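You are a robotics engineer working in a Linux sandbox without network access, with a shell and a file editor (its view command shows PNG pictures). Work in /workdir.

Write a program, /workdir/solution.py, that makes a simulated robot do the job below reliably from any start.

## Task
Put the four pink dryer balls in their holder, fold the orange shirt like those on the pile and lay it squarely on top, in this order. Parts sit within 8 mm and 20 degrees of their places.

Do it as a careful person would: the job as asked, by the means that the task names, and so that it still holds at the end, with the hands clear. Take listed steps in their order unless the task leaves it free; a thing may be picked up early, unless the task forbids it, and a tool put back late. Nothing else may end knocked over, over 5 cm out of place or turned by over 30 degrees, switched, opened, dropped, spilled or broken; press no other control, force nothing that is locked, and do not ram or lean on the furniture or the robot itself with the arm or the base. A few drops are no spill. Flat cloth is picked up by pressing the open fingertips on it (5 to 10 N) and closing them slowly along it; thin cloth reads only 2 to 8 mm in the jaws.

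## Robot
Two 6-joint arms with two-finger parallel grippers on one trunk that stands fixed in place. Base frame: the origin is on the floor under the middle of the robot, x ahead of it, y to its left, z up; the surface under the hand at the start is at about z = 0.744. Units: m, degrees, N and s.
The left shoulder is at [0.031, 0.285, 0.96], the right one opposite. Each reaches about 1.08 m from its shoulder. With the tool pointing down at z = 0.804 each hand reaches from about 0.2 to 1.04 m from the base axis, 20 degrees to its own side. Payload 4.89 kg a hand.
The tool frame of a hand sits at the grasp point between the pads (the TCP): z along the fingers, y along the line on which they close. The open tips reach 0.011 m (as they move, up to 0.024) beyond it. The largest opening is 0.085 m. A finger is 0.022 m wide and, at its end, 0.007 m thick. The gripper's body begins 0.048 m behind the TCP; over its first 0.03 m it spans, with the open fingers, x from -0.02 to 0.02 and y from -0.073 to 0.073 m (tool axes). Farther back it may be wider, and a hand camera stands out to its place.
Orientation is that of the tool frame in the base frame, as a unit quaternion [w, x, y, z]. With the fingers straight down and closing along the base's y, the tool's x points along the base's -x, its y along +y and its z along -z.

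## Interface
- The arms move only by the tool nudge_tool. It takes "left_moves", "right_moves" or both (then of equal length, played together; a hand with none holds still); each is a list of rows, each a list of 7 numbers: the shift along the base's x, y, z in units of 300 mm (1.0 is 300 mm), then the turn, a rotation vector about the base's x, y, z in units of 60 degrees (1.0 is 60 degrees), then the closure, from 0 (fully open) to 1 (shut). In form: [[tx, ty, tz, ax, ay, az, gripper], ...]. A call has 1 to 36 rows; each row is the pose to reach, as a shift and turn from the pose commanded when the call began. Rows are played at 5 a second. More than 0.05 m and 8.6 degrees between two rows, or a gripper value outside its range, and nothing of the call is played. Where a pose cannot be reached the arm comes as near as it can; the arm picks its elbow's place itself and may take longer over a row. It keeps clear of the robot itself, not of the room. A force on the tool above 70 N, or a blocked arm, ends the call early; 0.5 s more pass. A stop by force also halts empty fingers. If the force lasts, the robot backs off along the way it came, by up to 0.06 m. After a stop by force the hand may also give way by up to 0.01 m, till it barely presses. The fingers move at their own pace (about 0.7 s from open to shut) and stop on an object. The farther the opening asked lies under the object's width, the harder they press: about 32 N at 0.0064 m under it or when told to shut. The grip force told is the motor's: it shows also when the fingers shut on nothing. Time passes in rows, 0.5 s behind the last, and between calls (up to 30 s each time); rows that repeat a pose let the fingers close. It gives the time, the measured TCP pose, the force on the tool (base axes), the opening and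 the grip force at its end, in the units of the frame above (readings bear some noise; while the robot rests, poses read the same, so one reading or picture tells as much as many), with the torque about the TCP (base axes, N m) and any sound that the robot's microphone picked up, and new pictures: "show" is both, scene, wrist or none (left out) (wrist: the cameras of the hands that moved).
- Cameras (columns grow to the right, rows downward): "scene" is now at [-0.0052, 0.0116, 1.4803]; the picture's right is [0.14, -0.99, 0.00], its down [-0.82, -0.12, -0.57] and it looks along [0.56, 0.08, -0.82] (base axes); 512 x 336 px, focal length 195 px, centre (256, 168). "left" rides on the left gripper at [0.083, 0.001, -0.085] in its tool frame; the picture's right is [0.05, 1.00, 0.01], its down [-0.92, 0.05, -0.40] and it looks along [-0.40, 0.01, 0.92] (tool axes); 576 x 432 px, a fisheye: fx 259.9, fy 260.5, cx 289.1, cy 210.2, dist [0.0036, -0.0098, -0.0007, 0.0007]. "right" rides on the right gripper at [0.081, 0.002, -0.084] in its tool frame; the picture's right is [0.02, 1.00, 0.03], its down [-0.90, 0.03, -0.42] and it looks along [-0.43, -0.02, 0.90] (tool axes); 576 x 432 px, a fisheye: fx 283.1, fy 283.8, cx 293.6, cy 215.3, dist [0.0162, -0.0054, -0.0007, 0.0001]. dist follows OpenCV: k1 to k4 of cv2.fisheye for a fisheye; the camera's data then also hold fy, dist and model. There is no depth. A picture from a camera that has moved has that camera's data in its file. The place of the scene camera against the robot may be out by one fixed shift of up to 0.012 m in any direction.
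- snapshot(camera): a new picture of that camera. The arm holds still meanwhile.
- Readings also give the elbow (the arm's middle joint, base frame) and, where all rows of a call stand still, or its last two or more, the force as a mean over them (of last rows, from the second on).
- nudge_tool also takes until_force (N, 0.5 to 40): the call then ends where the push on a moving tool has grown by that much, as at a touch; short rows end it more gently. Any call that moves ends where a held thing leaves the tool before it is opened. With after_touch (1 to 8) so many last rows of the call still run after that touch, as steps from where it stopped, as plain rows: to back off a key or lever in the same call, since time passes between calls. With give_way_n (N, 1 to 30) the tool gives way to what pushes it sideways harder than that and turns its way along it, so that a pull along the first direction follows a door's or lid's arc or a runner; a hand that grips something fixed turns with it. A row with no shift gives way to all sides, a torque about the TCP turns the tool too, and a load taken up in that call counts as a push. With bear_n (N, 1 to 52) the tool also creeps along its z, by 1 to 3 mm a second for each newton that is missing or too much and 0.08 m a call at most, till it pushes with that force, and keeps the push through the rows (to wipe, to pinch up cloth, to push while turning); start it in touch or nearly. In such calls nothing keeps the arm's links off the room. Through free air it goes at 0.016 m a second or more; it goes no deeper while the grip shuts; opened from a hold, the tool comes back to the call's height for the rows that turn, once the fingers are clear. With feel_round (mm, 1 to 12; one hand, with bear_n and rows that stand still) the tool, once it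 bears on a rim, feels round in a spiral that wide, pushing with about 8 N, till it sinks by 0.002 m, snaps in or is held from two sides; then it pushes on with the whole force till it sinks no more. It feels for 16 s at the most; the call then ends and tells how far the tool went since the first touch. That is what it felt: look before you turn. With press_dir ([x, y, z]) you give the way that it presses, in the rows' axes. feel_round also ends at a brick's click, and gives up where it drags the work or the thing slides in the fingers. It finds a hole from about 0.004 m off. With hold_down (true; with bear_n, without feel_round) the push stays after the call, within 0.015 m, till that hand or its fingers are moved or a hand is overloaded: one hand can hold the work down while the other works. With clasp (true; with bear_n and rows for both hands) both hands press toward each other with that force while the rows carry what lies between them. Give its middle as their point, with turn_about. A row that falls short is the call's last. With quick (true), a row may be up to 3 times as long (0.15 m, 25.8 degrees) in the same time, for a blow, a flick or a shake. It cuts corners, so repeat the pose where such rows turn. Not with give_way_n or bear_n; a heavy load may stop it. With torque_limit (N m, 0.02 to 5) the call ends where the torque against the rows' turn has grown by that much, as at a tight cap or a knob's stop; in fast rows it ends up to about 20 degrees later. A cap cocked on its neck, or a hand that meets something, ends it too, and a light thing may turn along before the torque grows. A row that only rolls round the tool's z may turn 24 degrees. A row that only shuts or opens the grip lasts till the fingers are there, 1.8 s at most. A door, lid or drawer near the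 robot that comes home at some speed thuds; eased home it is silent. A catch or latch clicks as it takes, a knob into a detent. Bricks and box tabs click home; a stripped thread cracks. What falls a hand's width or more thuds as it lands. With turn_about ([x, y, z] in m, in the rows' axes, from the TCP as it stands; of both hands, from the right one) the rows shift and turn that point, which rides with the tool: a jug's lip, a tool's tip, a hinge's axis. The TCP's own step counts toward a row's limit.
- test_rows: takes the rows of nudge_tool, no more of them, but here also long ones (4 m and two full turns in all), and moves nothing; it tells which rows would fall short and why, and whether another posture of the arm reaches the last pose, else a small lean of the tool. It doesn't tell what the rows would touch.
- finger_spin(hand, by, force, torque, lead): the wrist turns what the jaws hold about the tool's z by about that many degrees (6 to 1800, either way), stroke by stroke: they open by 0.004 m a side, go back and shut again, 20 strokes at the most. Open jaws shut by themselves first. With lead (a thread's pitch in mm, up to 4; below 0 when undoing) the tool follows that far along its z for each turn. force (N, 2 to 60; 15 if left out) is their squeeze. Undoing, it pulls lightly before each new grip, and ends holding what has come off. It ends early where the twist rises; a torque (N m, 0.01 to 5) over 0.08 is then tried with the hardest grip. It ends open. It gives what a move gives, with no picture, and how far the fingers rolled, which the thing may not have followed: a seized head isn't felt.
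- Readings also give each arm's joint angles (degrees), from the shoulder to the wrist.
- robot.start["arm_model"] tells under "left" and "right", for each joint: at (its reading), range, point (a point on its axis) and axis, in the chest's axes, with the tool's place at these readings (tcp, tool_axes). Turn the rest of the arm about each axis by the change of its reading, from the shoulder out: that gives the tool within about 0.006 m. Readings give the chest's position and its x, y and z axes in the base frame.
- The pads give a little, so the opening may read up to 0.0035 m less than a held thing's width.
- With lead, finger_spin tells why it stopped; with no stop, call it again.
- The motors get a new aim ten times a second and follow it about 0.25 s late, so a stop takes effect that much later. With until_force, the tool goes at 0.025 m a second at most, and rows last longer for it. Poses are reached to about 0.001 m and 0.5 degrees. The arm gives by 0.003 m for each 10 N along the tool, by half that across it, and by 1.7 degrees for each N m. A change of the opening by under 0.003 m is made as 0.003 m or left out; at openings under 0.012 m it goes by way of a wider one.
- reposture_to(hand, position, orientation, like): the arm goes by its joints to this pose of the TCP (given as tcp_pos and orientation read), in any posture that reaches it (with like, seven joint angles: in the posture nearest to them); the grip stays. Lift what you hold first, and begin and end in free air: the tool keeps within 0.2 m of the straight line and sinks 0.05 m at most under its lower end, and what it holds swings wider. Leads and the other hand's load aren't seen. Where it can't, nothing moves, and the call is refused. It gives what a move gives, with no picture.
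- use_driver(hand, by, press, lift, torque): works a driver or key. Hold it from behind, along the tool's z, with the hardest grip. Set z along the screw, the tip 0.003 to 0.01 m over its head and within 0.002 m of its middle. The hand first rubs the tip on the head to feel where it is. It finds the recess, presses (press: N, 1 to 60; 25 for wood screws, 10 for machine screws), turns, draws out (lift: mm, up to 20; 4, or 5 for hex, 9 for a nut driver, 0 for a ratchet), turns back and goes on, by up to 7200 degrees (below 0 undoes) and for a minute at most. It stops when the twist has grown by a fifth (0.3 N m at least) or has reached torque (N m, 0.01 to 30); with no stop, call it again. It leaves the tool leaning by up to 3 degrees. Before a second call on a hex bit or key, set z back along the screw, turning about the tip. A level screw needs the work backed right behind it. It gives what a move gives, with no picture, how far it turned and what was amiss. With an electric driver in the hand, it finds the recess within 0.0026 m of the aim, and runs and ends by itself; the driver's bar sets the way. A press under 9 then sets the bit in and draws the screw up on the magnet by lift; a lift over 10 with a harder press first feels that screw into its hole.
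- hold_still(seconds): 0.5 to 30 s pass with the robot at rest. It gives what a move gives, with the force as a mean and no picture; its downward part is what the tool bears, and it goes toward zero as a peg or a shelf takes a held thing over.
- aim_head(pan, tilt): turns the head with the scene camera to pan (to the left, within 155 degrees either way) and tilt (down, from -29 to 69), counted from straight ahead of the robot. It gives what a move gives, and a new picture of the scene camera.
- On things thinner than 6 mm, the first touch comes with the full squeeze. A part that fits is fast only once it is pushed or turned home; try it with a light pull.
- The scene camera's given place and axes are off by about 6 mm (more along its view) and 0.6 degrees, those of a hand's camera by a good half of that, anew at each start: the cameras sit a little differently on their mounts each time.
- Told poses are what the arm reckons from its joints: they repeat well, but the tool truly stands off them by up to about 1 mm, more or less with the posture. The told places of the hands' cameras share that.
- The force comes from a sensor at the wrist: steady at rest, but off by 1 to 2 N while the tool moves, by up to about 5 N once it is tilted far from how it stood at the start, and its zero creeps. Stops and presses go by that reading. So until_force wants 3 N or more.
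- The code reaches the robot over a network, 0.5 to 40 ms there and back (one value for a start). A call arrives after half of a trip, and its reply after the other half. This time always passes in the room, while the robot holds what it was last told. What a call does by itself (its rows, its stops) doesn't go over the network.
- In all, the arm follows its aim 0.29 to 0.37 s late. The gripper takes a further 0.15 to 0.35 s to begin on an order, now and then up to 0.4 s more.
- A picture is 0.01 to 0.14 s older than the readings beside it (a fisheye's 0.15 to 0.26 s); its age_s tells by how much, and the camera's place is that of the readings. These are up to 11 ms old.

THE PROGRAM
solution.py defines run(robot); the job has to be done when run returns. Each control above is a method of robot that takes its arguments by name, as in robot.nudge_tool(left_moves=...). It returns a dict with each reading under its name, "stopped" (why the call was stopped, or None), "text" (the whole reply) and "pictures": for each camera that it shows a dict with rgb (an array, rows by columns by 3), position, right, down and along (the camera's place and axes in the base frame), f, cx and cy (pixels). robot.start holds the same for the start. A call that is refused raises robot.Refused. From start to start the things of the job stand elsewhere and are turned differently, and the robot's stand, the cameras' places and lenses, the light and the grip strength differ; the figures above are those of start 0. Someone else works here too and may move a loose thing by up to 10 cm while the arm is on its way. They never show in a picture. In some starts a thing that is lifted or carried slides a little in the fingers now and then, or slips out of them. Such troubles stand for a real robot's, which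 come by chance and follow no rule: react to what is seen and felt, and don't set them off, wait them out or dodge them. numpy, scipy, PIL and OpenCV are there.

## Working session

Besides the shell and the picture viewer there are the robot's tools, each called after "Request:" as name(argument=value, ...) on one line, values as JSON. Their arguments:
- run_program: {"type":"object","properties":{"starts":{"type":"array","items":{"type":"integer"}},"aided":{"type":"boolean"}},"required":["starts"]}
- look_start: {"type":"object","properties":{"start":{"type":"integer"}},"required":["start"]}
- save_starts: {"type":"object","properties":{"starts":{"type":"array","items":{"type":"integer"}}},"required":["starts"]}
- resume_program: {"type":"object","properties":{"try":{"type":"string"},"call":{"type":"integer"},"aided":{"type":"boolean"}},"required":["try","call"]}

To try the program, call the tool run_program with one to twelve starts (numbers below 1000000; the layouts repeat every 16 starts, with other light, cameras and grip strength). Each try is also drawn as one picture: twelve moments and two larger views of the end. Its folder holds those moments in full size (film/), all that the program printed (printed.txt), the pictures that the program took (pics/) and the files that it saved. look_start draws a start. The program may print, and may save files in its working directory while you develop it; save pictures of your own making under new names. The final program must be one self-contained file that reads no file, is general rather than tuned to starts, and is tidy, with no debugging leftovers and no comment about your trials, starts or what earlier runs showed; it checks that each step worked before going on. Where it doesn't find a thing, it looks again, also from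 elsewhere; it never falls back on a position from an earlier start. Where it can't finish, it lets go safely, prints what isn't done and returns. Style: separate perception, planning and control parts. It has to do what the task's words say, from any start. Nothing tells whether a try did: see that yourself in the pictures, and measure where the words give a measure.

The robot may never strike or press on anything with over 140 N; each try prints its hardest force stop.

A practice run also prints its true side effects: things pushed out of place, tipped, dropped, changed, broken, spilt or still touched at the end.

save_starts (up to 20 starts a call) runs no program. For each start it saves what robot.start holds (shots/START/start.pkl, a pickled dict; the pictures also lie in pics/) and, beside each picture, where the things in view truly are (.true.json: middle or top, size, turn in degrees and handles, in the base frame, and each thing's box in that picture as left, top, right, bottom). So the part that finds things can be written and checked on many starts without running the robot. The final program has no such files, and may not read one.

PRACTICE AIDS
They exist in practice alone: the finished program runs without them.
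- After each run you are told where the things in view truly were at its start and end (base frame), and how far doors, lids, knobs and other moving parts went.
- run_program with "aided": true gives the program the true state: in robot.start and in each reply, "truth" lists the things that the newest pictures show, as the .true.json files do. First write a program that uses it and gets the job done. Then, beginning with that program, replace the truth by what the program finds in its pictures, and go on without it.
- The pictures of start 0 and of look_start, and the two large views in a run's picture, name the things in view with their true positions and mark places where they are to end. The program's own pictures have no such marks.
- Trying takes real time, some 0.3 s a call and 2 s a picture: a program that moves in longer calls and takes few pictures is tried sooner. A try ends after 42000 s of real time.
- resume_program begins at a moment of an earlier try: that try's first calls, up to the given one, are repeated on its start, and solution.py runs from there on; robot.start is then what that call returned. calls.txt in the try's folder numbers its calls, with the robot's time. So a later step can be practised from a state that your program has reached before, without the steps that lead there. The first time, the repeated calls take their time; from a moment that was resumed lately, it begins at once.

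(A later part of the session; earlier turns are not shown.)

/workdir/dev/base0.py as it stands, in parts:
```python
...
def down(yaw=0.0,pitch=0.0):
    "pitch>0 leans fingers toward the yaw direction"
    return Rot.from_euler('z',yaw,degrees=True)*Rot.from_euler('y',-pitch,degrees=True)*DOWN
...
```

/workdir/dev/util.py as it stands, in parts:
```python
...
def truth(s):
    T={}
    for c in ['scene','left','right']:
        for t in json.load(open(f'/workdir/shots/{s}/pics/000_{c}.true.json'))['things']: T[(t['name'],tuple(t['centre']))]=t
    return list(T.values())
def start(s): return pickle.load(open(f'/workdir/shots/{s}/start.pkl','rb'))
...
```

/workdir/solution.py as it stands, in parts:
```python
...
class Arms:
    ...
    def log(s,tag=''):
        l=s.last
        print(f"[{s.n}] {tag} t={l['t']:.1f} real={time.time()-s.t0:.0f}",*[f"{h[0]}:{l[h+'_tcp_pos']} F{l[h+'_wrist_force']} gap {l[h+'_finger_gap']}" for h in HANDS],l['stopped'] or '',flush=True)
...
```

View /workdir/pics/m.png

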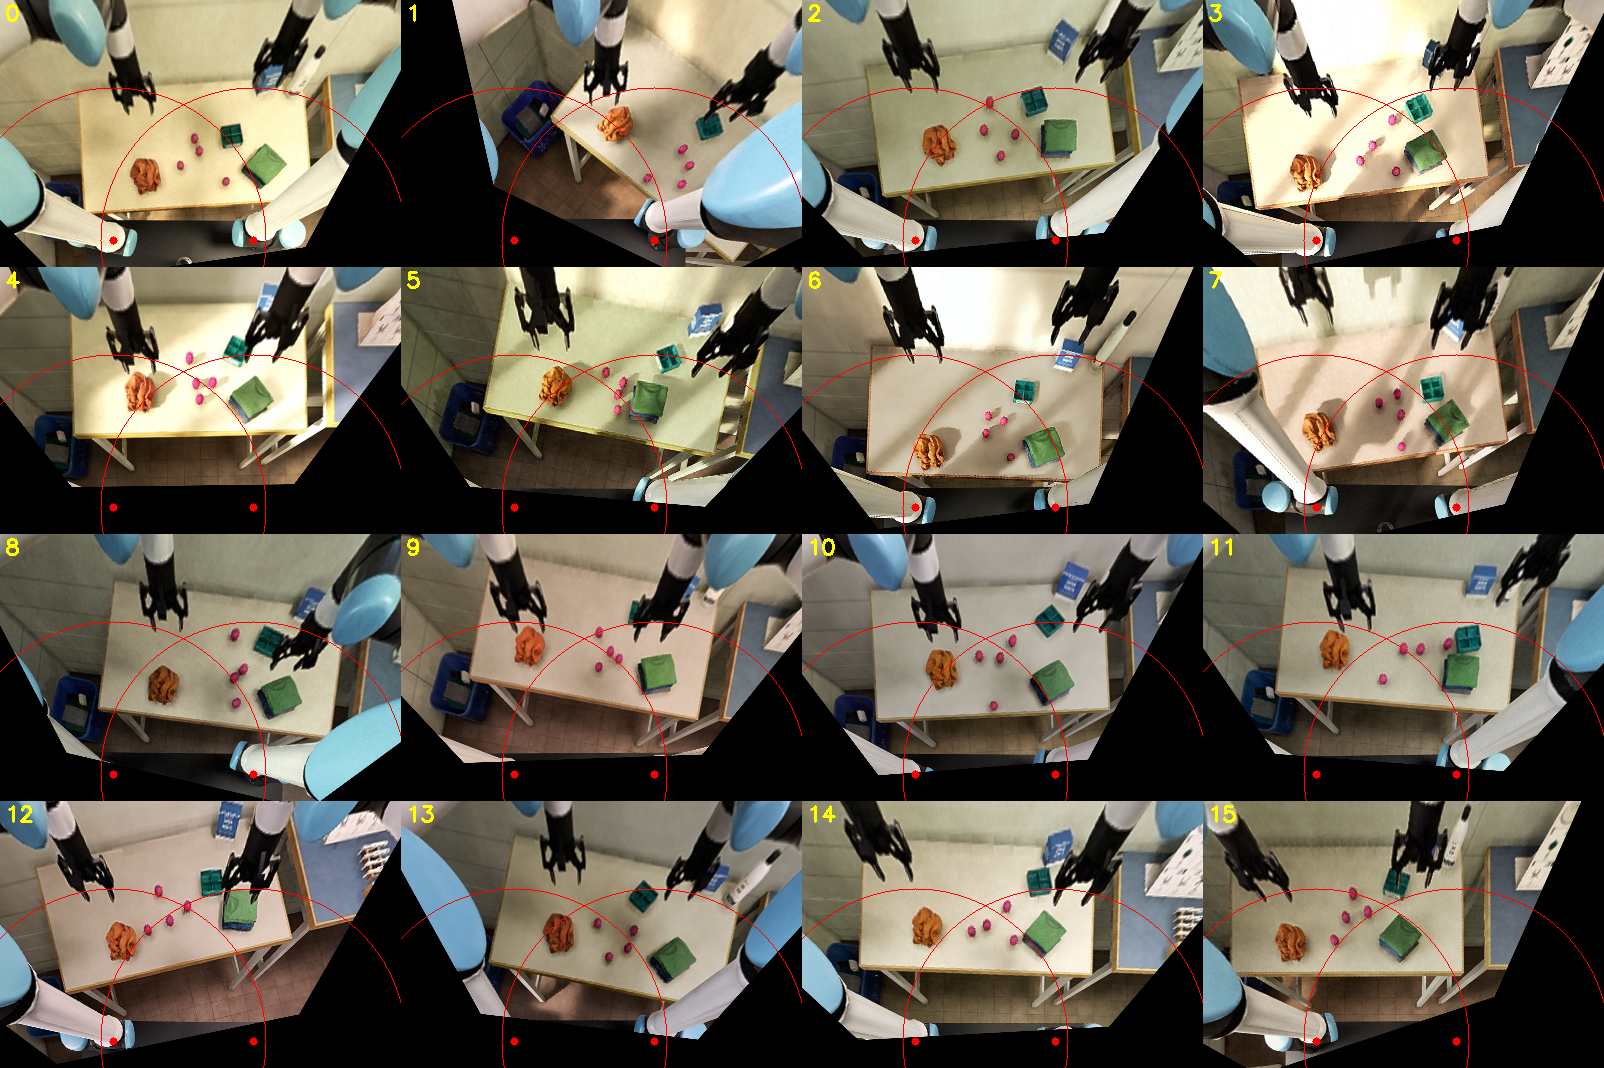

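```bash
mkdir -p /workdir/dev/src /workdir/dev/exp; cd /workdir/dev; cat > src/00_head.py <<'E'
"""Put four dryer balls in their holder, then unfold, fold and stack a toddler shirt.

The file has five parts: geometry, perception, planning, control and the job itself.
Lengths are in metres, angles in degrees, places in the robot's base frame.
"""
from collections import namedtuple

import cv2
import numpy as np
from scipy.spatial import cKDTree
from scipy.spatial.transform import Rotation

HANDS = ("left", "right")
SIDE = {"left": 1.0, "right": -1.0}
OTHER = {"left": "right", "right": "left"}
NOMINAL_TABLE_Z = 0.744
FULL_GAP = 0.085
FINGER_WIDTH = 0.022
FINGER_THICKNESS = 0.007
UP = np.array([0.0, 0.0, 1.0])


class Stuck(Exception):
    """A step of the job cannot be completed."""


# ======================================================================================
# Geometry
# ======================================================================================

Pose = namedtuple("Pose", "pos rot gap", defaults=(None, None, None))
Box = namedtuple("Box", "centre size yaw")


def unit(vector):
    vector = np.asarray(vector, float)
    return vector / (np.linalg.norm(vector) + 1e-12)


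def distance(a, b):
    return float(np.linalg.norm(np.asarray(a, float) - b))


def heading(yaw):
    return np.array([np.cos(np.radians(yaw)), np.sin(np.radians(yaw))])


def yaw_of(vector):
    return float(np.degrees(np.arctan2(vector[1], vector[0])))


def wrap(angle, period=360.0):
    return (angle + period / 2) % period - period / 2


def left_of(vector):
    return np.array([-vector[1], vector[0]])


def at(point, z):
    return np.array([point[0], point[1], z], float)


def turn(axis, angle):
    return cv2.Rodrigues(unit(axis) * np.radians(angle))[0]


def turn_between(start, end):
    """Rotation vector, in degrees and base axes, that takes one orientation to another."""
    return Rotation.from_matrix(end @ start.T).as_rotvec(degrees=True)


def tool_axes(yaw, lean=0.0, roll=0.0):
    """Fingers down and closing across `yaw`, the camera on the side away from `yaw`.

    `lean` swings the fingertips toward `yaw`, `roll` swings them to the left of it.
    """
    return (turn(UP, yaw) @ turn([1, 0, 0], roll) @ turn([0, 1, 0], -lean)
            @ np.diag([-1.0, 1.0, -1.0]))


def tip_reach(gap):
    """How far the fingertips stand beyond the TCP; they swing forward as they close."""
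    return float(np.sqrt(0.057 ** 2 - (gap / 2 - 0.005) ** 2)) - 0.0325


E
cat > src/10_percept.py <<'E'
# ======================================================================================
# Perception
# ======================================================================================

# hue from, hue to, least saturation, least value
COLOURS = {
    "pink": (295, 356, 0.33, 0.10),
    "teal": (150, 200, 0.42, 0.05),
    "orange": (0, 48, 0.42, 0.07),
    "green": (70, 150, 0.25, 0.08),
}
BALL_RADIUS = 0.025
HOLDER_HEIGHT = 0.026
PILE_HEIGHT = 0.072


class Grid:
    """A square, level raster of the table: columns run along x and rows along y."""

    def __init__(self, centre, half, cell):
        self.cell = cell
        self.count = int(round(2 * half / cell))
        self.origin = np.asarray(centre[:2], float) - half

    def places(self):
        steps = np.arange(self.count)
        return self.to_base(np.stack(np.meshgrid(steps, steps), -1))

    def to_base(self, cells):
        return self.origin + np.asarray(cells, float) * self.cell

    def to_cells(self, places):
        return (np.asarray(places, float) - self.origin) / self.cell

    def sample(self, image, places):
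        cells = np.clip(np.round(self.to_cells(places)).astype(int), 0, self.count - 1)
        return image[cells[..., 1], cells[..., 0]]

    def disc(self, diameter):
        size = int(diameter / self.cell) | 1
        return cv2.getStructuringElement(cv2.MORPH_ELLIPSE, (size, size))


class View:
    """One picture with its camera model."""

    def __init__(self, picture):
        self.rgb = np.ascontiguousarray(picture["rgb"], np.uint8)
        self.pos = np.array(picture["position"], float)
        self.axes = np.array([picture["right"], picture["down"], picture["along"]], float)
        self.focal = np.array([picture["f"], picture.get("fy", picture["f"])], float)
        self.middle = np.array([picture["cx"], picture["cy"]], float)
        self.fisheye = picture.get("model") == "fisheye"
        self.dist = np.array(picture["dist"], float) if self.fisheye else None
        self.hsv = cv2.cvtColor(self._balanced(), cv2.COLOR_RGB2HSV)

    def _balanced(self):
        """The picture with its colour cast removed; pale, bright surfaces count as white."""
        image = cv2.GaussianBlur(self.rgb, (0, 0), 0.7).astype(np.float32) / 255
        pixels = image[::4, ::4].reshape(-1, 3)
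        top = pixels.max(1)
        pale = pixels[(top > 0.5 * np.percentile(top, 95)) & (pixels.min(1) > 0.58 * top)]
        if len(pale) > 200:
            cast = np.median(pale / pale.mean(1, keepdims=True), axis=0)
            image = image / cast.astype(np.float32)
        return image

    def _bend(self, angle):
        k, square = self.dist, angle * angle
        return angle * (1 + square * (k[0] + square * (k[1] + square * (k[2] + square * k[3]))))

    def project(self, points):
        local = (np.asarray(points, float) - self.pos) @ self.axes.T
        if self.fisheye:
            radius = np.hypot(local[..., 0], local[..., 1]) + 1e-12
            scale = self._bend(np.minimum(np.arctan2(radius, local[..., 2]), 1.6)) / radius
        else:
            scale = 1 / np.maximum(local[..., 2], 1e-3)
        return local[..., :2] * scale[..., None] * self.focal + self.middle

    def rays(self, pixels):
        plane = (np.asarray(pixels, float) - self.middle) / self.focal
        radius = np.linalg.norm(plane, axis=-1) + 1e-12
        angle = radius if self.fisheye else np.arctan(radius)
        if self.fisheye:
            for _ in range(6):
                angle = angle + radius - self._bend(angle)
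        across = plane * (np.sin(angle) / radius)[..., None]
        return np.concatenate([across, np.cos(angle)[..., None]], -1) @ self.axes

    def colour(self, name):
        low, high, saturation, value = COLOURS[name]
        hue, sat, val = cv2.split(self.hsv)
        found = (hue >= low) & (hue <= high) & (sat >= saturation) & (val >= value)
        return cv2.morphologyEx(found.astype(np.float32), cv2.MORPH_OPEN, np.ones((2, 2)),
                                anchor=(-1, -1)) if False else found.astype(np.float32)

    def from_above(self, image, grid, z):
        """`image` as it falls on the level plane at height z."""
        places = grid.places()
        pixels = self.project(np.dstack([places, np.full(places.shape[:2], z)]))
        return cv2.remap(image, pixels.astype(np.float32), None, cv2.INTER_LINEAR)


def outlines(mask):
    """Outer outlines of a mask's blobs, the largest first."""
    found, _ = cv2.findContours(mask.astype(np.uint8), cv2.RETR_EXTERNAL, cv2.CHAIN_APPROX_NONE)
    return sorted(found, key=cv2.contourArea, reverse=True)


def find_balls(view, grid, table_z):
    """Middles of the pink balls."""
    mask = view.from_above(view.colour("pink"), grid, table_z + BALL_RADIUS)
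    disc = grid.disc(1.7 * BALL_RADIUS).astype(np.float32)
    filled = cv2.filter2D(mask, -1, disc / disc.sum())
    score = cv2.GaussianBlur(filled, (0, 0), 0.005 / grid.cell)
    places, balls = grid.places(), []
    while score.max() > 0.45 and len(balls) < 8:
        peak = places[np.unravel_index(score.argmax(), score.shape)]
        away = np.linalg.norm(places - peak, axis=-1)
        weight = mask * (away < 1.15 * BALL_RADIUS)
        balls.append((places * weight[..., None]).sum((0, 1)) / weight.sum())
        score[away < 1.6 * BALL_RADIUS] = 0
    return balls


def find_block(view, grid, colour, levels, sides):
    """Footprint of an upright, square block: what its silhouette covers on all `levels`."""
    silhouette = cv2.medianBlur(view.colour(colour), 3)
    footprint = np.ones((grid.count, grid.count), np.uint8)
    for z in levels:
        mask = (view.from_above(silhouette, grid, z) > 0.5).astype(np.uint8)
        mask = cv2.morphologyEx(mask, cv2.MORPH_CLOSE, grid.disc(0.012))
        hulls = np.zeros_like(mask)
        for outline in outlines(mask)[:6]:
            cv2.fillConvexPoly(hulls, cv2.convexHull(outline), 1)
        footprint &= hulls
    for outline in outlines(footprint):
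        centre, size, yaw = cv2.minAreaRect(outline)
        full = cv2.contourArea(outline) > 0.8 * size[0] * size[1]
        size = (np.array(size) + 0.5) * grid.cell
        if full and sides[0] < size.min() and size.max() < min(sides[1], 1.25 * size.min()):
            return Box(grid.to_base(centre), size, yaw)
    return None


def find_holder(view, grid, table_z):
    return find_block(view, grid, "teal", (table_z + 0.002, table_z + HOLDER_HEIGHT), (0.095, 0.16))


def find_pile(view, grid, table_z):
    return find_block(view, grid, "green", (table_z + PILE_HEIGHT - 0.016, table_z + PILE_HEIGHT - 0.004),
                      (0.14, 0.24))


class Table:
    """The table's top: a corner at its near left, its height and the way it is turned."""

    LENGTH = 1.38
    DEPTH = 0.72

    def __init__(self, corner, yaw, z):
        self.corner, self.yaw, self.z = corner, yaw, z
        self.inward = heading(yaw)
        self.rightward = -left_of(self.inward)

    def depth_of(self, places):
        return (np.asarray(places)[..., :2] - self.corner) @ self.inward

    def margin(self, places):
        """How far places lie inside the top's edges."""
        deep = self.depth_of(places)
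        along = (np.asarray(places)[..., :2] - self.corner) @ self.rightward
        return np.minimum(np.minimum(deep, self.DEPTH - deep), np.minimum(along, self.LENGTH - along))


def find_table(views, table_z, things):
    """The near and left edges: the strongest dark-to-bright lines outside the things on it."""
    grid = Grid(np.mean(things, axis=0), 1.1, 0.004)
    slopes = np.zeros((grid.count, grid.count, 2), np.float32)
    for view in views:
        plain = view.from_above(view.rgb.min(2).astype(np.float32), grid, table_z)
        light = cv2.GaussianBlur(np.log(plain + 25), (0, 0), 1.0)
        slope = np.dstack([cv2.Sobel(light, cv2.CV_32F, 1, 0), cv2.Sobel(light, cv2.CV_32F, 0, 1)])
        slopes += slope / np.maximum(np.linalg.norm(slope, axis=-1, keepdims=True), 1.2)

    def strongest(anchor, inward, offsets, span):
        places = anchor + offsets[:, None, None] * inward + span[None, :, None] * left_of(inward)
        slope = grid.sample(slopes, places)
        score = np.maximum(slope @ inward - 3 * np.abs(slope @ left_of(inward)), 0).mean(1)
        return score.max(), anchor + offsets[score.argmax()] * inward

    middle, near = np.mean(things, axis=0), []
    for yaw in np.arange(-45, 45.1, 0.5):
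        first = ((things - middle) @ heading(yaw)).min()
        near.append((*strongest(middle, heading(yaw), first - np.arange(0.02, 0.4, 0.004),
                                np.arange(-0.5, 0.7, 0.015)), yaw))
    near_score, on_near, yaw = max(near, key=lambda line: line[0])
    rightward = -left_of(heading(yaw))
    first = ((things - middle) @ rightward).min()
    left_score, corner = strongest(on_near, rightward, first - np.arange(0.1, 0.65, 0.004),
                                   np.arange(0.02, 0.6, 0.01))
    return Table(corner, yaw, table_z) if min(near_score, left_score) > 0.15 else None


def find_heap(view, grid, table_z):
    """Middle of the orange shirt, however it lies."""
    bright = view.colour("orange") * (view.hsv[..., 1] > 0.58) * (view.hsv[..., 2] > 0.3)
    mask = (view.from_above(bright, grid, table_z + 0.03) > 0.5).astype(np.uint8)
    mask = cv2.morphologyEx(mask, cv2.MORPH_CLOSE, grid.disc(0.02))
    mask = cv2.morphologyEx(mask, cv2.MORPH_OPEN, grid.disc(0.06))
    pale = view.from_above((view.hsv[..., 1] < 0.3).astype(np.float32), grid, table_z + 0.03)
    for outline in outlines(mask):
        blob = cv2.drawContours(np.zeros_like(mask), [outline], -1, 1, -1)
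        around = cv2.dilate(blob, grid.disc(0.1)) > cv2.dilate(blob, grid.disc(0.04))
        if 0.01 < blob.sum() * grid.cell ** 2 < 0.2 and pale[around].mean() > 0.55:
            return grid.places()[blob > 0].mean(0)
    return None


E
python3 - <<'E'
import re
s=open('src/10_percept.py').read()
s=s.replace('''        return cv2.morphologyEx(found.astype(np.float32), cv2.MORPH_OPEN, np.ones((2, 2)),
                                anchor=(-1, -1)) if False else found.astype(np.float32)''','''        return found.astype(np.float32)''')
open('src/10_percept.py','w').write(s)
E
cat > build.py <<'E'
import glob,sys,os
os.chdir('/workdir/dev')
def lib(): return ''.join(open(f).read() for f in sorted(glob.glob('src/*.py')))
if __name__=='__main__':
    s=lib(); open('lib.py','w').write(s)
    if len(sys.argv)>1:
        if sys.argv[1]=='final': s=s.rstrip()+'\n'
        else:
            s+='\n'+open('debug.py').read()
            for a in sys.argv[1:]:
                if a!='dbg': s+='\n'+open(f'exp/{a}.py').read()
        compile(s,'s','exec'); open('../solution.py','w').write(s)
E
python3 build.py; python3 - <<'E'
from lib import *; from util import *
import time
ims=[]
for s in range(16):
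    d=start(s); T=truth(s); z=0.744
    V=[View(d['pictures'][c]) for c in('scene','left','right')]
    G=Grid((0.65,0),0.95,0.004)
    tb=np.array([t['centre'][:2] for t in T if t['name']=='dryer ball']); th=[t for t in T if 'holder' in t['name']][0]; tp=[t for t in T if 'folded' in t['name']][0]; ts=[t for t in T if 'orange' in t['name']][0]
    t0=time.time(); out=[]
    for v in V:
        b=find_balls(v,G,z); h=find_holder(v,G,z); p=find_pile(v,G,z); o=find_heap(v,G,z)
        out.append(f"b{[int(1000*np.linalg.norm(tb-x,axis=1).min()) for x in b]} h{h and int(1000*distance(h.centre,th['centre'][:2]))} p{p and int(1000*distance(p.centre,tp['centre'][:2]))} o{None if o is None else int(1000*distance(o,ts['centre'][:2]))}")
    tab=find_table(V,z,np.array([*tb,th['centre'][:2],tp['centre'][:2],ts['centre'][:2]]))
    print(s,' | '.join(out),round(time.time()-t0,1),tab and (tab.corner.round(3),tab.yaw))
    G=Grid((0.65,-0.1),1.0,0.005); im=V[0].from_above(V[0].rgb,G,z)
    if tab:
        c=tab.corner; P=np.array([c,c+tab.inward*tab.DEPTH,c+tab.inward*tab.DEPTH+tab.rightward*tab.LENGTH,c+tab.rightward*tab.LENGTH]); cv2.polylines(im,[G.to_cells(P).astype(np.int32)],True,(255,0,0))
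    ims.append(im.transpose(1,0,2)[::-1,::-1][50:330])
grid(ims,4)
E
```

```text
0 b[4, 4, 4, 9] hNone p28 o4 | b[11, 10, 11, 7] h16 pNone o27 | b[2, 1, 0] h0 pNone oNone 0.7 (array([0.228, 0.586]), np.float64(3.5))
1 b[9, 7, 7, 7] h9 pNone o27 | b[16, 14, 11, 37] h18 pNone o3 | b[7, 2, 8, 7] hNone pNone o9 0.6 (array([0.774, 0.211]), np.float64(-37.0))
2 b[4, 7, 13, 6] h9 p8 o10 | b[7, 3, 9, 7] h10 pNone o12 | b[4, 5, 2, 6] h5 p7 oNone 0.6 (array([0.339, 0.599]), np.float64(8.0))
3 b[13, 12, 7, 10] h12 p23 o47 | b[11, 11, 8, 3] h18 p41 o33 | b[6, 13, 13, 12] h10 p4 oNone 0.6 (array([0.265, 0.745]), np.float64(7.5))
4 b[6, 9, 7, 6] h22 p5 o14 | b[12, 7, 18, 10] hNone p10 o10 | b[7, 7, 3, 10] h7 p6 o12 0.6 (array([0.507, 0.661]), np.float64(1.0))
5 b[14, 13, 15, 15] h13 p23 o4 | b[16, 10, 11] h16 p25 o11 | b[15, 13, 22] h16 p16 o32 0.6 (array([0.648, 0.557]), np.float64(-11.5))
6 b[11, 10, 10, 10] h11 p17 o26 | b[3, 3, 1, 8] h4 pNone oNone | b[2, 3, 2, 4] h2 p7 o47 0.6 (array([0.273, 0.698]), np.float64(-2.0))
7 b[21, 22, 26, 18] h23 p14 o39 | b[3, 4, 8] hNone pNone o46 | b[7, 8, 4, 3] h4 p5 oNone 0.6 (array([0.227, 0.643]), np.float64(9.0))
8 b[6, 8, 9, 6] h5 p17 o25 | b[2, 0, 2, 8, 22, 33] h3 pNone o37 | b[6, 5, 3, 1, 33] h11 p14 o17 0.6 (array([0.446, 0.5  ]), np.float64(-7.0))
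9 b[22, 21, 20, 19] hNone p24 o21 | b[8, 10, 6] hNone pNone o15 | b[5, 4, 3, 3] h5 p9 o8 0.6 (array([0.645, 0.664]), np.float64(-11.0))
10 b[12, 13, 13, 13] h15 p26 o22 | b[21, 16, 8, 16] h34 p42 o7 | b[10, 7, 4] h11 p8 o11 0.6 (array([0.381, 0.615]), np.float64(3.0))
11 b[16, 10, 11, 6] h17 p7 o6 | b[5, 5, 1, 24, 32] h3 p13 oNone | b[4, 3, 6, 5] h5 p2 o45 0.6 (array([0.553, 0.663]), np.float64(-5.5))
12 b[2, 3, 3, 5] h6 p22 o6 | b[10, 6, 3, 6] hNone pNone o6 | b[9, 8, 16, 15] h16 pNone o19 0.6 (array([0.355, 0.688]), np.float64(13.5))
13 b[11, 8, 8, 7] h10 p9 o8 | b[11, 9, 8, 12] h20 pNone o30 | b[8, 7, 5, 4] h9 p11 oNone 0.6 (array([0.52, 0.56]), np.float64(-10.5))
14 b[0, 3, 1, 0] h3 p18 o9 | b[0, 0, 3, 2] h1 pNone o12 | b[8, 6, 4, 6] h13 p5 o11 0.6 (array([0.511, 0.754]), np.float64(-2.0))
15 b[13, 12, 9, 9] h12 p16 o3 | b[3, 6, 3, 4, 26] hNone pNone o20 | b[11, 11, 19] h9 p8 o26 0.6 (array([0.466, 0.918]), np.float64(0.5))
```

View /workdir/pics/m.png

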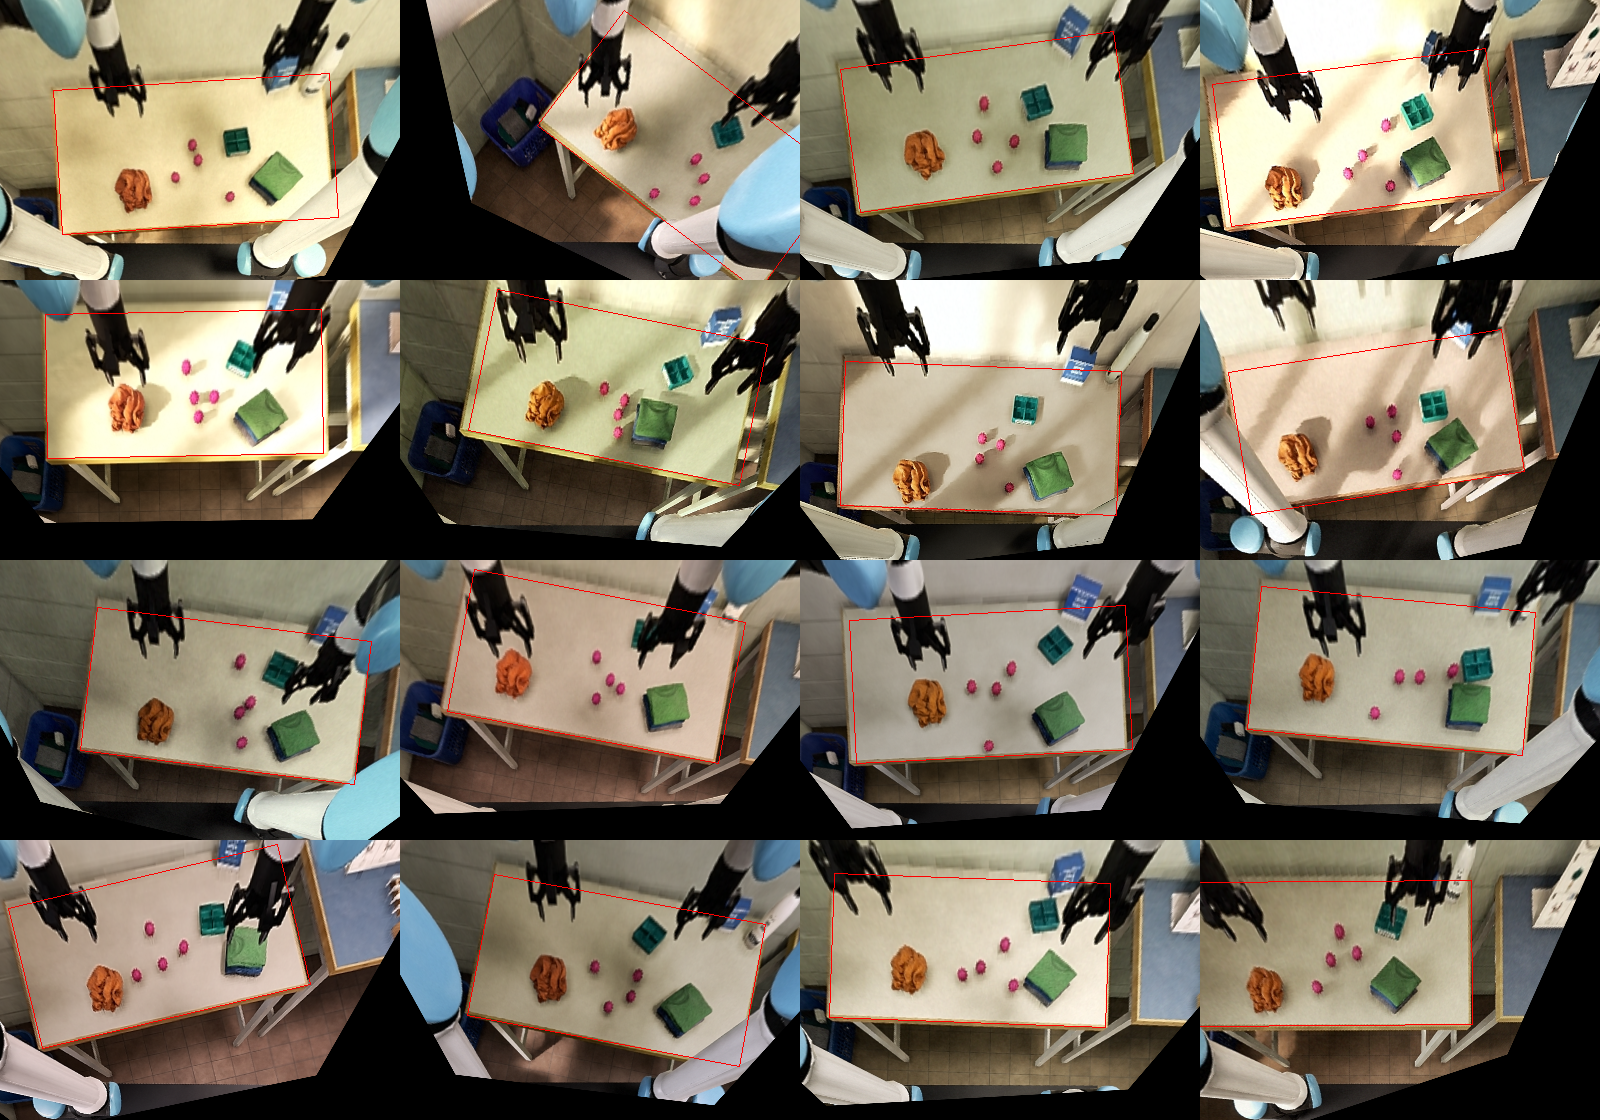

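```bash
cd /workdir/dev; cat > src/20_plan.py <<'E'
# ======================================================================================
# Planning
# ======================================================================================

ARM_BASE = {hand: np.array([0.06, 0.42 * SIDE[hand], 0.96]) for hand in HANDS}
UPPER_ARM, FOREARM, WRIST_OFFSET, WRIST_LINK, HAND_LENGTH = 0.425, 0.392, 0.134, 0.1, 0.242

Posture = namedtuple("Posture", "stretch pitch swing roll wrist knuckle")


def posture(hand, pos, rot):
    """Elbow-up solution of an arm: shoulder-to-wrist distance, wrist angles and wrist places."""
    knuckle = pos - HAND_LENGTH * rot[:, 2]
    offset = knuckle - ARM_BASE[hand]
    radius = max(np.hypot(offset[0], offset[1]), WRIST_OFFSET + 1e-6)
    ahead = at(heading(yaw_of(offset) + SIDE[hand] * np.degrees(np.arcsin(WRIST_OFFSET / radius))), 0)
    across = at(left_of(ahead), 0)
    forward, sideways, upward = rot[:, 2] @ ahead, rot[:, 2] @ across, rot[2, 2]
    link = unit(forward * UP - upward * ahead)
    wrist = knuckle - WRIST_LINK * link
    out, height = (wrist - ARM_BASE[hand]) @ ahead, wrist[2] - ARM_BASE[hand][2]
    stretch = np.hypot(out, height) * np.sign(out)
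    bend = (stretch ** 2 + FOREARM ** 2 - UPPER_ARM ** 2) / (2 * abs(stretch) * FOREARM + 1e-9)
    forearm = 90 - yaw_of((out, height)) + np.degrees(np.arccos(np.clip(bend, -1, 1)))
    return Posture(stretch, forearm + yaw_of((-upward, forward)),
                   np.degrees(np.arcsin(np.clip(sideways, -1, 1))),
                   yaw_of((-link @ rot[:, 0], link @ rot[:, 1])), wrist, knuckle)


def reaches(hand, pos, rot, spare=0.015):
    arm = posture(hand, pos, rot)
    return (0.17 < arm.stretch < UPPER_ARM + FOREARM - spare and arm.pitch < 265
            and abs(arm.swing) < 70 and abs(arm.roll) < 165)


def outward_yaw(hand, place):
    """The way an arm points when its hand is over a place."""
    offset = np.asarray(place[:2]) - ARM_BASE[hand][:2]
    ratio = WRIST_OFFSET / max(np.linalg.norm(offset), 0.2)
    return yaw_of(offset) + SIDE[hand] * np.degrees(np.arcsin(ratio))


def viewpoint(hand, target, height, yaw=None):
    """A pose that puts the hand's camera as nearly over `target` as the arm allows."""
    yaw = outward_yaw(hand, target) if yaw is None else yaw
    for back in np.arange(0.12 * height, 0.6, 0.02):
        angle = np.degrees(np.arctan2(back, height))
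        for lean in np.arange(max(angle - 20, 0), angle + 1, 5):
            rot = tool_axes(yaw, lean)
            pos = target + at(-back * heading(yaw), height) - rot @ [0.082, 0.0, -0.085]
            if reaches(hand, pos, rot):
                return Pose(pos, rot)
    return Pose(target + height * UP, tool_axes(yaw))


def box_distance(box, places):
    """Distance of places from a box's footprint, negative inside."""
    along = heading(box.yaw)
    local = np.abs((np.asarray(places)[..., :2] - box.centre) @ np.array([along, left_of(along)]).T)
    beyond = local - box.size / 2
    return np.linalg.norm(np.maximum(beyond, 0), axis=-1) + np.minimum(beyond.max(-1), 0)


def holder_cells(holder):
    reach = (holder.size.mean() - 0.004) / 4 * np.sqrt(2)
    return [holder.centre + reach * heading(holder.yaw + 45 + 90 * k) for k in range(4)]


def best_orientation(hand, pos, cost_of_yaw, most_lean):
    """The cheapest orientation with level jaws that reaches `pos` and the air above it."""
    best, least = None, np.inf
    outward = outward_yaw(hand, pos)
    for yaw in outward + np.arange(-90, 91, 7.5):
        for lean in np.arange(0, most_lean + 1, 5):
            rot = tool_axes(yaw, lean)
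            if reaches(hand, pos, rot) and reaches(hand, pos + 0.06 * UP, rot):
                cost = cost_of_yaw(yaw) + lean / 30 + abs(yaw - outward) / 150
                if cost < least:
                    best, least = rot, cost
                break
    return best


def plan_ball_grasp(hand, ball, room):
    """Orientation whose open fingers stay clear; `room` tells the free distance at places."""
    def crowding(yaw):
        spots = ball[:2] + np.outer([-0.065, -0.045, 0.045, 0.065], left_of(heading(yaw)))
        return max(0.0, 0.035 - room(spots).min()) / 0.01
    return best_orientation(hand, ball, crowding, 30)


def plan_ball_release(hand, cell, holder):
    """Orientation that puts the fingers in a cell's corners, between its neighbours."""
    return best_orientation(hand, cell, lambda yaw: (wrap(yaw - holder.yaw - 45, 90) / 35) ** 2, 55)


E
cat > src/30_control.py <<'E'
# ======================================================================================
# Control
# ======================================================================================

ROW_TIME = 0.2
ROW_SHIFT, ROW_TURN = 0.049, 8.4
BRISK, STEADY, SLOW = 0.42, 0.23, 0.1

# A leg takes hands to poses: at a top speed, in at least so many rows, eased or evenly.
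Leg = namedtuple("Leg", "poses speed rows eased", defaults=(STEADY, 1, False))


def pause(rows=1):
    return Leg({}, rows=rows)


class Rig:
    """Both arms: moves given as poses in the base frame, readings and pictures."""

    def __init__(self, robot):
        self.robot = robot
        self.reading = robot.start
        self.aim = {hand: self.measured(hand) for hand in HANDS}

    def measured(self, hand):
        w, x, y, z = self.reading[hand + "_orientation"]
        return Pose(np.array(self.reading[hand + "_tcp_pos"], float),
                    Rotation.from_quat([x, y, z, w]).as_matrix(), min(self.gap(hand), FULL_GAP))

    def gap(self, hand):
        return float(self.reading[hand + "_finger_gap"])

    def force(self, hand):
        return np.array(self.reading[hand + "_wrist_force"], float)

    def look(self, camera):
        return View(self.robot.snapshot(camera=camera)["pictures"][camera])

    def face(self, point):
        """Turn the head to a point and return what it sees."""
        offset = point - [0.0, 0.0, 1.49]
        tilt = np.clip(-yaw_of((np.hypot(offset[0], offset[1]), offset[2])), -28, 68)
        self.reading = self.robot.aim_head(pan=yaw_of(offset), tilt=float(tilt))
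        return View(self.reading["pictures"]["scene"])

    def move(self, *legs, **options):
        """Play legs in turn. Returns whether they ran without a stop."""
        hands = [hand for hand in HANDS if any(hand in leg.poses for leg in legs)] or ["left"]
        tracks = {hand: [self.aim[hand]] for hand in hands}
        for leg in legs:
            paths = {hand: self._path(hand, tracks[hand][-1], leg.poses.get(hand, Pose()))
                     for hand in hands}
            length = max(length for _, length in paths.values()) * (np.pi / 2 if leg.eased else 1)
            count = max(leg.rows, int(np.ceil(length / (leg.speed * ROW_TIME))))
            shares = np.arange(1, count + 1) / count
            if leg.eased:
                shares = (1 - np.cos(np.pi * shares)) / 2
            for hand in hands:
                tracks[hand] += [paths[hand][0](share) for share in shares]
        return all(self._play({hand: tracks[hand][first:first + 36] for hand in hands}, options)
                   for first in range(1, len(tracks[hands[0]]), 36))

    @staticmethod
    def _path(hand, start, goal):
        """A straight path as a function of its share, and its length with turns counted in."""
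        goal = Pose(*(old if new is None else new for old, new in zip(start, goal)))
        axis = np.cross(start.rot[:, 2], goal.rot[:, 2])
        swing = yaw_of((start.rot[:, 2] @ goal.rot[:, 2], np.linalg.norm(axis)))
        twist = yaw_of((turn(axis, swing) @ start.rot).T @ goal.rot[:, 0])

        def pose(share):
            return Pose(start.pos + share * (goal.pos - start.pos),
                        turn(axis, swing * share) @ start.rot @ turn(UP, twist * share),
                        start.gap + share * (goal.gap - start.gap))

        if abs(twist) > 20:
            rolls = [posture(hand, *pose(share)[:2]).roll for share in np.linspace(0, 1, 9)]
            if np.abs(np.diff(rolls)).max() > 200:
                twist -= 360 * np.sign(twist)
        return pose, max(distance(start.pos, goal.pos), np.hypot(swing, twist) * ROW_SHIFT / ROW_TURN)

    def _play(self, tracks, options):
        options = dict(options)
        for hand, track in tracks.items():
            start = self.aim[hand]
            options[hand + "_moves"] = [
                [*((pose.pos - start.pos) / 0.3).tolist(),
                 *(turn_between(start.rot, pose.rot) / 60).tolist(),
                 float(np.clip(1 - pose.gap / FULL_GAP, 0, 1))] for pose in track]
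            if any(distance(a.pos, b.pos) > ROW_SHIFT or np.linalg.norm(turn_between(a.rot, b.rot)) > ROW_TURN
                   for a, b in zip([start] + track, track)):
                options["quick"] = True
        self.reading = self.robot.nudge_tool(**options)
        stopped = self.reading["stopped"]
        for hand, track in tracks.items():
            here = self.measured(hand)
            astray = (distance(here.pos, track[-1].pos) > 0.015
                      or np.linalg.norm(turn_between(here.rot, track[-1].rot)) > 4)
            lost = stopped or astray or "bear_n" in options
            self.aim[hand] = Pose(here.pos, here.rot, track[-1].gap) if lost else track[-1]
        return not stopped

    def travel(self, poses, clear_z, *then):
        """Take hands to poses, crossing the table no lower than `clear_z`."""
        rise, cross = {}, {}
        for hand, pose in poses.items():
            here = self.aim[hand].pos
            if distance(here[:2], pose.pos[:2]) > 0.03:
                if here[2] < clear_z - 0.005:
                    rise[hand] = Pose(at(here, clear_z))
                if pose.pos[2] < clear_z - 0.005:
                    cross[hand] = pose._replace(pos=at(pose.pos, clear_z))
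        legs = [Leg(rise, BRISK)] if rise else []
        legs.append(Leg({**poses, **cross}, BRISK))
        legs += [Leg(poses)] if cross else []
        return self.move(*legs, *then)

    def touch_down(self, hand, depth):
        """Lower a hand till it touches. Returns the fingertips' height, or None."""
        if self.move(Leg({hand: Pose(self.aim[hand].pos - depth * UP)}, 0.02), until_force=3.5):
            return None
        return self.measured(hand).pos[2] - tip_reach(self.gap(hand))


E
cat > src/40_job.py <<'E'
# ======================================================================================
# The job
# ======================================================================================

class Scene:
    """What is known of the table and the things on it, and the looks that keep it fresh."""

    LOOKOUTS = ((0.58, 0.33), (0.68, 0.2), (0.45, 0.58))

    def __init__(self, rig):
        self.rig = rig
        self.z = NOMINAL_TABLE_Z
        self.table = self.holder = self.pile = self.heap = None
        self.balls = []

    @property
    def clear_z(self):
        return self.z + 0.15

    def overview(self, lookout):
        x, y = self.LOOKOUTS[lookout % len(self.LOOKOUTS)]
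        poses = {hand: Pose(np.array([x, y * SIDE[hand], self.z + 0.38]), tool_axes(0), FULL_GAP)
                 for hand in HANDS}
        self.rig.travel(poses, self.clear_z, pause(2))
        return [self.rig.look(camera) for camera in ("scene",) + HANDS]

    def survey(self):
        """Find everything, measuring the table's height by touch."""
        views = []
        for lookout in range(len(self.LOOKOUTS)):
            views += self.overview(lookout)
            if self._identify(views):
                break
            views.append(self.rig.face(np.array([0.7, 0.4 * (lookout - 1), self.z])))
        else:
            raise Stuck("the table, the holder, the pile or the shirt was not found")
        self._feel_height()
        self._identify(views)

    def _identify(self, views):
        grid = Grid((0.65, 0.0), 1.0, 0.004)

        def nearest_sighting(finder, place_of):
            seen = [(view, finder(view, grid, self.z)) for view in views]
            seen = [(distance(view.pos[:2], place_of(found)) / (view.pos[2] - self.z), found)
                    for view, found in seen if found is not None]
            return min(seen, key=lambda sighting: sighting[0])[1] if seen else None

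        holder = nearest_sighting(find_holder, lambda box: box.centre)
        pile = nearest_sighting(find_pile, lambda box: box.centre)
        heap = nearest_sighting(find_heap, lambda place: place)
        if holder is None or pile is None or heap is None:
            return False
        table = find_table(views, self.z, np.array([holder.centre, pile.centre, heap]))
        if table is None:
            return False
        self.holder, self.pile, self.heap, self.table = holder, pile, heap, table
        self.list_balls(views)
        return True

    def list_balls(self, views):
        """Merge the balls of several views, trusting the steepest sighting of each."""
        grid = Grid((0.65, 0.0), 1.0, 0.004)
        seen = [(distance(view.pos[:2], ball) / (view.pos[2] - self.z), ball)
                for view in views for ball in find_balls(view, grid, self.z)]
        self.balls = []
        for slant, ball in sorted(seen, key=lambda sighting: sighting[0]):
            if (slant < 1.6 and self.table.margin(ball) > -0.02
                    and all(distance(ball, known) > 0.042 for known in self.balls)):
                self.balls.append(ball)

    def room(self, places, but=None):
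        """Free distance round places, up to the holder, the pile and the balls."""
        free = np.minimum(box_distance(self.holder, places), box_distance(self.pile, places) - 0.01)
        for ball in self.balls:
            if but is None or distance(ball, but) > 0.03:
                free = np.minimum(free, np.linalg.norm(places[..., :2] - ball, axis=-1) - BALL_RADIUS)
        return free

    def free_spot(self, hands, near):
        """An empty place on the table that the hands reach with their fingers down."""
        places = Grid(near, 0.6, 0.03).places().reshape(-1, 2)
        free = np.minimum(self.room(places), self.table.margin(places))
        free = np.minimum(free, np.linalg.norm(places - self.heap, axis=1) - 0.13)
        merit = np.minimum(free, 0.12) - 0.1 * np.linalg.norm(places - near, axis=1)
        for place in places[np.argsort(-merit)]:
            if all(reaches(hand, at(place, self.z + rise), tool_axes(outward_yaw(hand, place)), 0.03)
                   for hand in hands for rise in (0.0, 0.16)):
                return place
        raise Stuck("no free place on the table is within reach")

    def _feel_height(self):
        spot = self.free_spot(["right"], (self.heap + self.pile.centre) / 2)
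        above = Pose(at(spot, self.z + 0.045), tool_axes(outward_yaw("right", spot)), 0.0)
        self.rig.travel({"right": above}, self.clear_z, pause())
        height = self.rig.touch_down("right", 0.055)
        if height is None:
            raise Stuck("the table's top was not felt")
        self.z = self.table.z = height
        self.rig.move(Leg({"right": Pose(at(spot, self.clear_z))}))


class BallStowing:
    """Takes the loose balls to the holder's cells, one by one."""

    GRASP_HEIGHT = 0.036
    SEATED = 0.014

    def __init__(self, rig, scene):
        self.rig, self.scene = rig, scene

    def run(self):
        scene = self.scene
        for attempt in range(16):
            loose = [ball for ball in scene.balls if not self._seated(ball)]
            if loose and self._stow(min(loose, key=lambda ball: distance(ball, scene.holder.centre))):
                continue
            if not loose and not self._empty_cells(self._holder_hand()):
                return
            views = scene.overview(attempt)
            grid = Grid(scene.holder.centre, 0.3, 0.003)
            sightings = (find_holder(view, grid, scene.z) for view in reversed(views))
            scene.holder = next((box for box in sightings if box), scene.holder)
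            scene.list_balls(views)
            self._empty_cells(self._holder_hand())
        raise Stuck("not all four balls are in the holder")

    def _seated(self, ball):
        return min(distance(ball, cell) for cell in holder_cells(self.scene.holder)) < self.SEATED

    def _holder_hand(self):
        return min(HANDS, key=lambda hand: distance(ARM_BASE[hand][:2], self.scene.holder.centre))

    def _go(self, hand, pose):
        """Bring a hand to rest at a pose while the other one waits on its own side."""
        idle = OTHER[hand]
        aside = Pose(np.array([0.45, 0.5 * SIDE[idle], self.scene.z + 0.36]), tool_axes(0))
        self.rig.travel({hand: pose, idle: aside}, self.scene.clear_z, pause(2))

    def _holds_ball(self, hand):
        return self.rig.aim[hand].gap < 0.03 < self.rig.gap(hand)

    def _refresh_balls(self, hand, view, centre, radius):
        """Replace what is known of the balls round a place by what a close view shows."""
        scene = self.scene
        seen = find_balls(view, Grid(centre, radius + 0.04, 0.0015), scene.z)
        if self._holds_ball(hand):
            toward_held = unit(self.rig.aim[hand].pos - view.pos)
            seen = [ball for ball in seen
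                    if unit(at(ball, scene.z + BALL_RADIUS) - view.pos) @ toward_held < 0.955]
        seen = [ball for ball in seen if distance(ball, centre) < radius]
        scene.balls = seen + [ball for ball in scene.balls if distance(ball, centre) >= radius
                              and all(distance(ball, new) > 0.04 for new in seen)]
        return seen

    def _empty_cells(self, hand):
        """Look at the holder from above and return its empty cells."""
        scene = self.scene
        for height in (0.26, 0.26, 0.38, 0.26, 0.45, 0.26):
            self._go(hand, viewpoint(hand, at(scene.holder.centre, scene.z), height))
            view = self.rig.look(hand)
            holder = find_holder(view, Grid(scene.holder.centre, 0.25, 0.001), scene.z)
            if holder is None:
                continue
            shift = distance(holder.centre, scene.holder.centre)
            scene.holder = holder
            if shift < 0.025 and height < 0.3:
                balls = self._refresh_balls(hand, view, holder.centre, 0.085)
                return [cell for cell in holder_cells(holder)
                        if all(distance(cell, ball) > self.SEATED for ball in balls)]
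        raise Stuck("the ball holder is no longer to be seen")

    def _stow(self, ball):
        """Take one ball to the holder, or nearer to the hand that reaches the holder."""
        scene = self.scene
        hand = self._holder_hand()
        if self._grasp_pose(hand, ball) is not None:
            return self._pick(hand, ball) and self._put_in_holder(hand)
        hand = OTHER[hand]
        if not self._pick(hand, ball):
            return False
        spot = scene.free_spot(HANDS, ball)
        low = Pose(at(spot, scene.z + self.GRASP_HEIGHT + 0.012), tool_axes(outward_yaw(hand, spot)))
        self._go(hand, low)
        self.rig.touch_down(hand, 0.025)
        self._let_go(hand)
        scene.balls.append(spot)
        return True

    def _grasp_pose(self, hand, ball):
        scene = self.scene
        lifted = 0.012 if box_distance(scene.holder, ball) < 0 else 0.0
        middle = at(ball, scene.z + BALL_RADIUS + lifted)
        rot = plan_ball_grasp(hand, middle, lambda spots: scene.room(spots, but=ball))
        if rot is None:
            return None
        return Pose(middle - (self.GRASP_HEIGHT - BALL_RADIUS) * rot[:, 2], rot, 0.078)

    def _pick(self, hand, ball):
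        rig, scene = self.rig, self.scene
        back = 0.13
        for _ in range(7):
            grasp = self._grasp_pose(hand, ball)
            if grasp is None:
                return False
            self._go(hand, grasp._replace(pos=grasp.pos - back * grasp.rot[:, 2]))
            seen = self._refresh_balls(hand, rig.look(hand), ball, 0.13 if back > 0.1 else 0.035)
            seen = [found for found in seen if not self._seated(found)]
            if not seen:
                if back > 0.1:
                    return False
                back = 0.16
                continue
            found = min(seen, key=lambda place: distance(place, ball))
            shift, ball = found - ball, found
            if back < 0.1 and np.linalg.norm(shift) < 0.01:
                break
            back = 0.055 if np.linalg.norm(shift) < 0.03 else 0.13
        else:
            return False
        goal = grasp.pos + at(shift, 0)
        arrived = rig.move(Leg({hand: Pose(goal - 0.04 * grasp.rot[:, 2])}, SLOW), Leg({hand: Pose(goal)}, SLOW))
        if arrived:
            rig.move(Leg({hand: Pose(gap=0.056)}), Leg({hand: Pose(gap=0.02)}))
        rig.move(Leg({hand: Pose(goal + 0.02 * UP)}, SLOW), Leg({hand: Pose(goal + 0.02 * UP - 0.11 * grasp.rot[:, 2])}))
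        scene.balls = [known for known in scene.balls if distance(known, ball) > 0.02]
        return self._holds_ball(hand)

    def _put_in_holder(self, hand):
        rig, scene = self.rig, self.scene
        for _ in range(4):
            cells = self._empty_cells(hand)
            if not self._holds_ball(hand):
                return False
            if not cells:
                raise Stuck("the holder has no empty cell for the ball in hand")
            cell = max(cells, key=lambda place: distance(place, ARM_BASE[hand][:2]))
            rot = plan_ball_release(hand, at(cell, scene.z + 0.04), scene.holder)
            if rot is None:
                raise Stuck("the holder is out of reach")
            beyond = tip_reach(rig.gap(hand)) - (self.GRASP_HEIGHT - BALL_RADIUS)
            tips_below = beyond * abs(rot[2, 2]) + FINGER_WIDTH / 2 * abs(rot[2, 0])
            rim = scene.z + HOLDER_HEIGHT * scene.holder.size.mean() / 0.123
            goal = at(cell, rim + tips_below + 0.002) - (self.GRASP_HEIGHT - BALL_RADIUS) * rot[:, 2]
            self._go(hand, Pose(goal + 0.05 * UP, rot))
            if not self._holds_ball(hand):
                return False
            if holder_in_place(rig.look(hand), scene.holder, scene.z):
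                break
        else:
            raise Stuck("the holder does not stay in place")
        rig.move(Leg({hand: Pose(goal + 0.018 * UP)}, SLOW))
        rig.move(Leg({hand: Pose(goal)}, 0.025), until_force=5)
        self._let_go(hand)
        self._empty_cells(hand)
        return True

    def _let_go(self, hand):
        here = self.rig.aim[hand]
        self.rig.move(Leg({hand: Pose(gap=min(self.rig.gap(hand) + 0.01, FULL_GAP))}), pause(2),
                      Leg({hand: Pose(here.pos + 0.02 * UP - 0.03 * here.rot[:, 2])}, SLOW),
                      Leg({hand: Pose(here.pos + 0.05 * UP - 0.07 * here.rot[:, 2])}))


E
cat >> src/10_percept.py <<'E'
def holder_in_place(view, holder, table_z):
    """Whether the part of the holder that a close view shows lies where it is expected."""
    grid = Grid(holder.centre, 0.2, 0.002)
    seen = grid.places()[view.from_above(view.colour("teal"), grid, table_z + HOLDER_HEIGHT) > 0.5]
    foot = view.pos[:2] + (seen - view.pos[:2]) * (view.pos[2] - table_z) / (view.pos[2] - table_z - HOLDER_HEIGHT)
    outside = np.minimum(box_distance(holder, seen), box_distance(holder, foot))
    return len(seen) > 300 and np.mean(outside > 0.008) < 0.04


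E
cat > debug.py <<'E'
# ---- development logging (not part of the final program)
import time as _time, pickle as _pickle, sys as _sys
_T0=_time.time()
class _Spy:
    def __init__(s,r):
        s._r=r; s.n=0; s.start=r.start; s.Refused=r.Refused; s.truth=r.start.get('truth'); s.t=r.start.get('t',0); s.log=[]; s.shirt=None; s.cpu=_time.process_time()
    def __getattr__(s,name):
        f=getattr(s._r,name)
        def g(**kw):
            cpu=_time.process_time()-s.cpu
            r=f(**kw); s.n+=1
            fr=_sys._getframe(1); who=[]
            while fr and len(who)<3:
                if fr.f_code.co_name not in('_play','move','<genexpr>','<listcomp>','look','travel','_go','g'): who.append(fr.f_code.co_name)
                fr=fr.f_back
            who='<'.join(who)
            if 't' in r:
                hs=[h for h in HANDS if h+'_moves' in kw]
                print(f"[{s.n}] {who} rows={len(kw[hs[0]+'_moves']) if hs else name}{'q' if kw.get('quick') else ''} dt={r['t']-s.t:.1f} t={r['t']:.1f} real={_time.time()-_T0:.0f}"+(f" cpu={cpu:.1f}" if cpu>.15 else ''),
                      *[f"{h[0]}:{np.round(r[h+'_tcp_pos'],3).tolist()} F{r[h+'_wrist_force']} g{r[h+'_finger_gap']*1000:.1f}".replace(', ',',') for h in hs], 'STOP '+str(r['stopped']) if r['stopped'] else '',flush=True)
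                extra=[l for l in r['text'].split('\n') if not l.startswith(('t:','left_','right_','chest','head pan','left joints','right joints'))]
                if extra: print('     TEXT',' | '.join(extra)[:400])
                s.t=r['t']
            if r.get('truth'):
                s.truth=r['truth']
                for t in s.truth:
                    if 'orange' in t['name']: s.shirt=t
            for c,p in (r.get('pictures') or {}).items():
                _pickle.dump({'pic':p,'truth':r.get('truth'),'who':who},open(f'v{s.n:03d}_{c}.pkl','wb'))
            s.cpu=_time.process_time()
            return r
        return g
def _shirt(robot,tag=''):
    robot.snapshot(camera='scene'); t=robot.shirt
    if t: print('   SHIRT',tag,robot.n,{k:t.get(k) for k in('centre','top_z','own_corners','neck','lies_open')},flush=True)
    return t
E
cat > exp/balls.py <<'E'
def run(robot):
    robot=_Spy(robot); rig=Rig(robot); sc=Scene(rig)
    sc.survey(); print('Z',sc.z,sc.table.corner,sc.table.yaw,sc.holder,sc.pile,sc.heap,sc.balls)
    BallStowing(rig,sc).run()
    print('DONE z',round(sc.z,4),'real',round(_time.time()-_T0),'start',_time.strftime('%X',_time.gmtime(_T0)))
E
python3 build.py balls
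```

```text
(no output)
```

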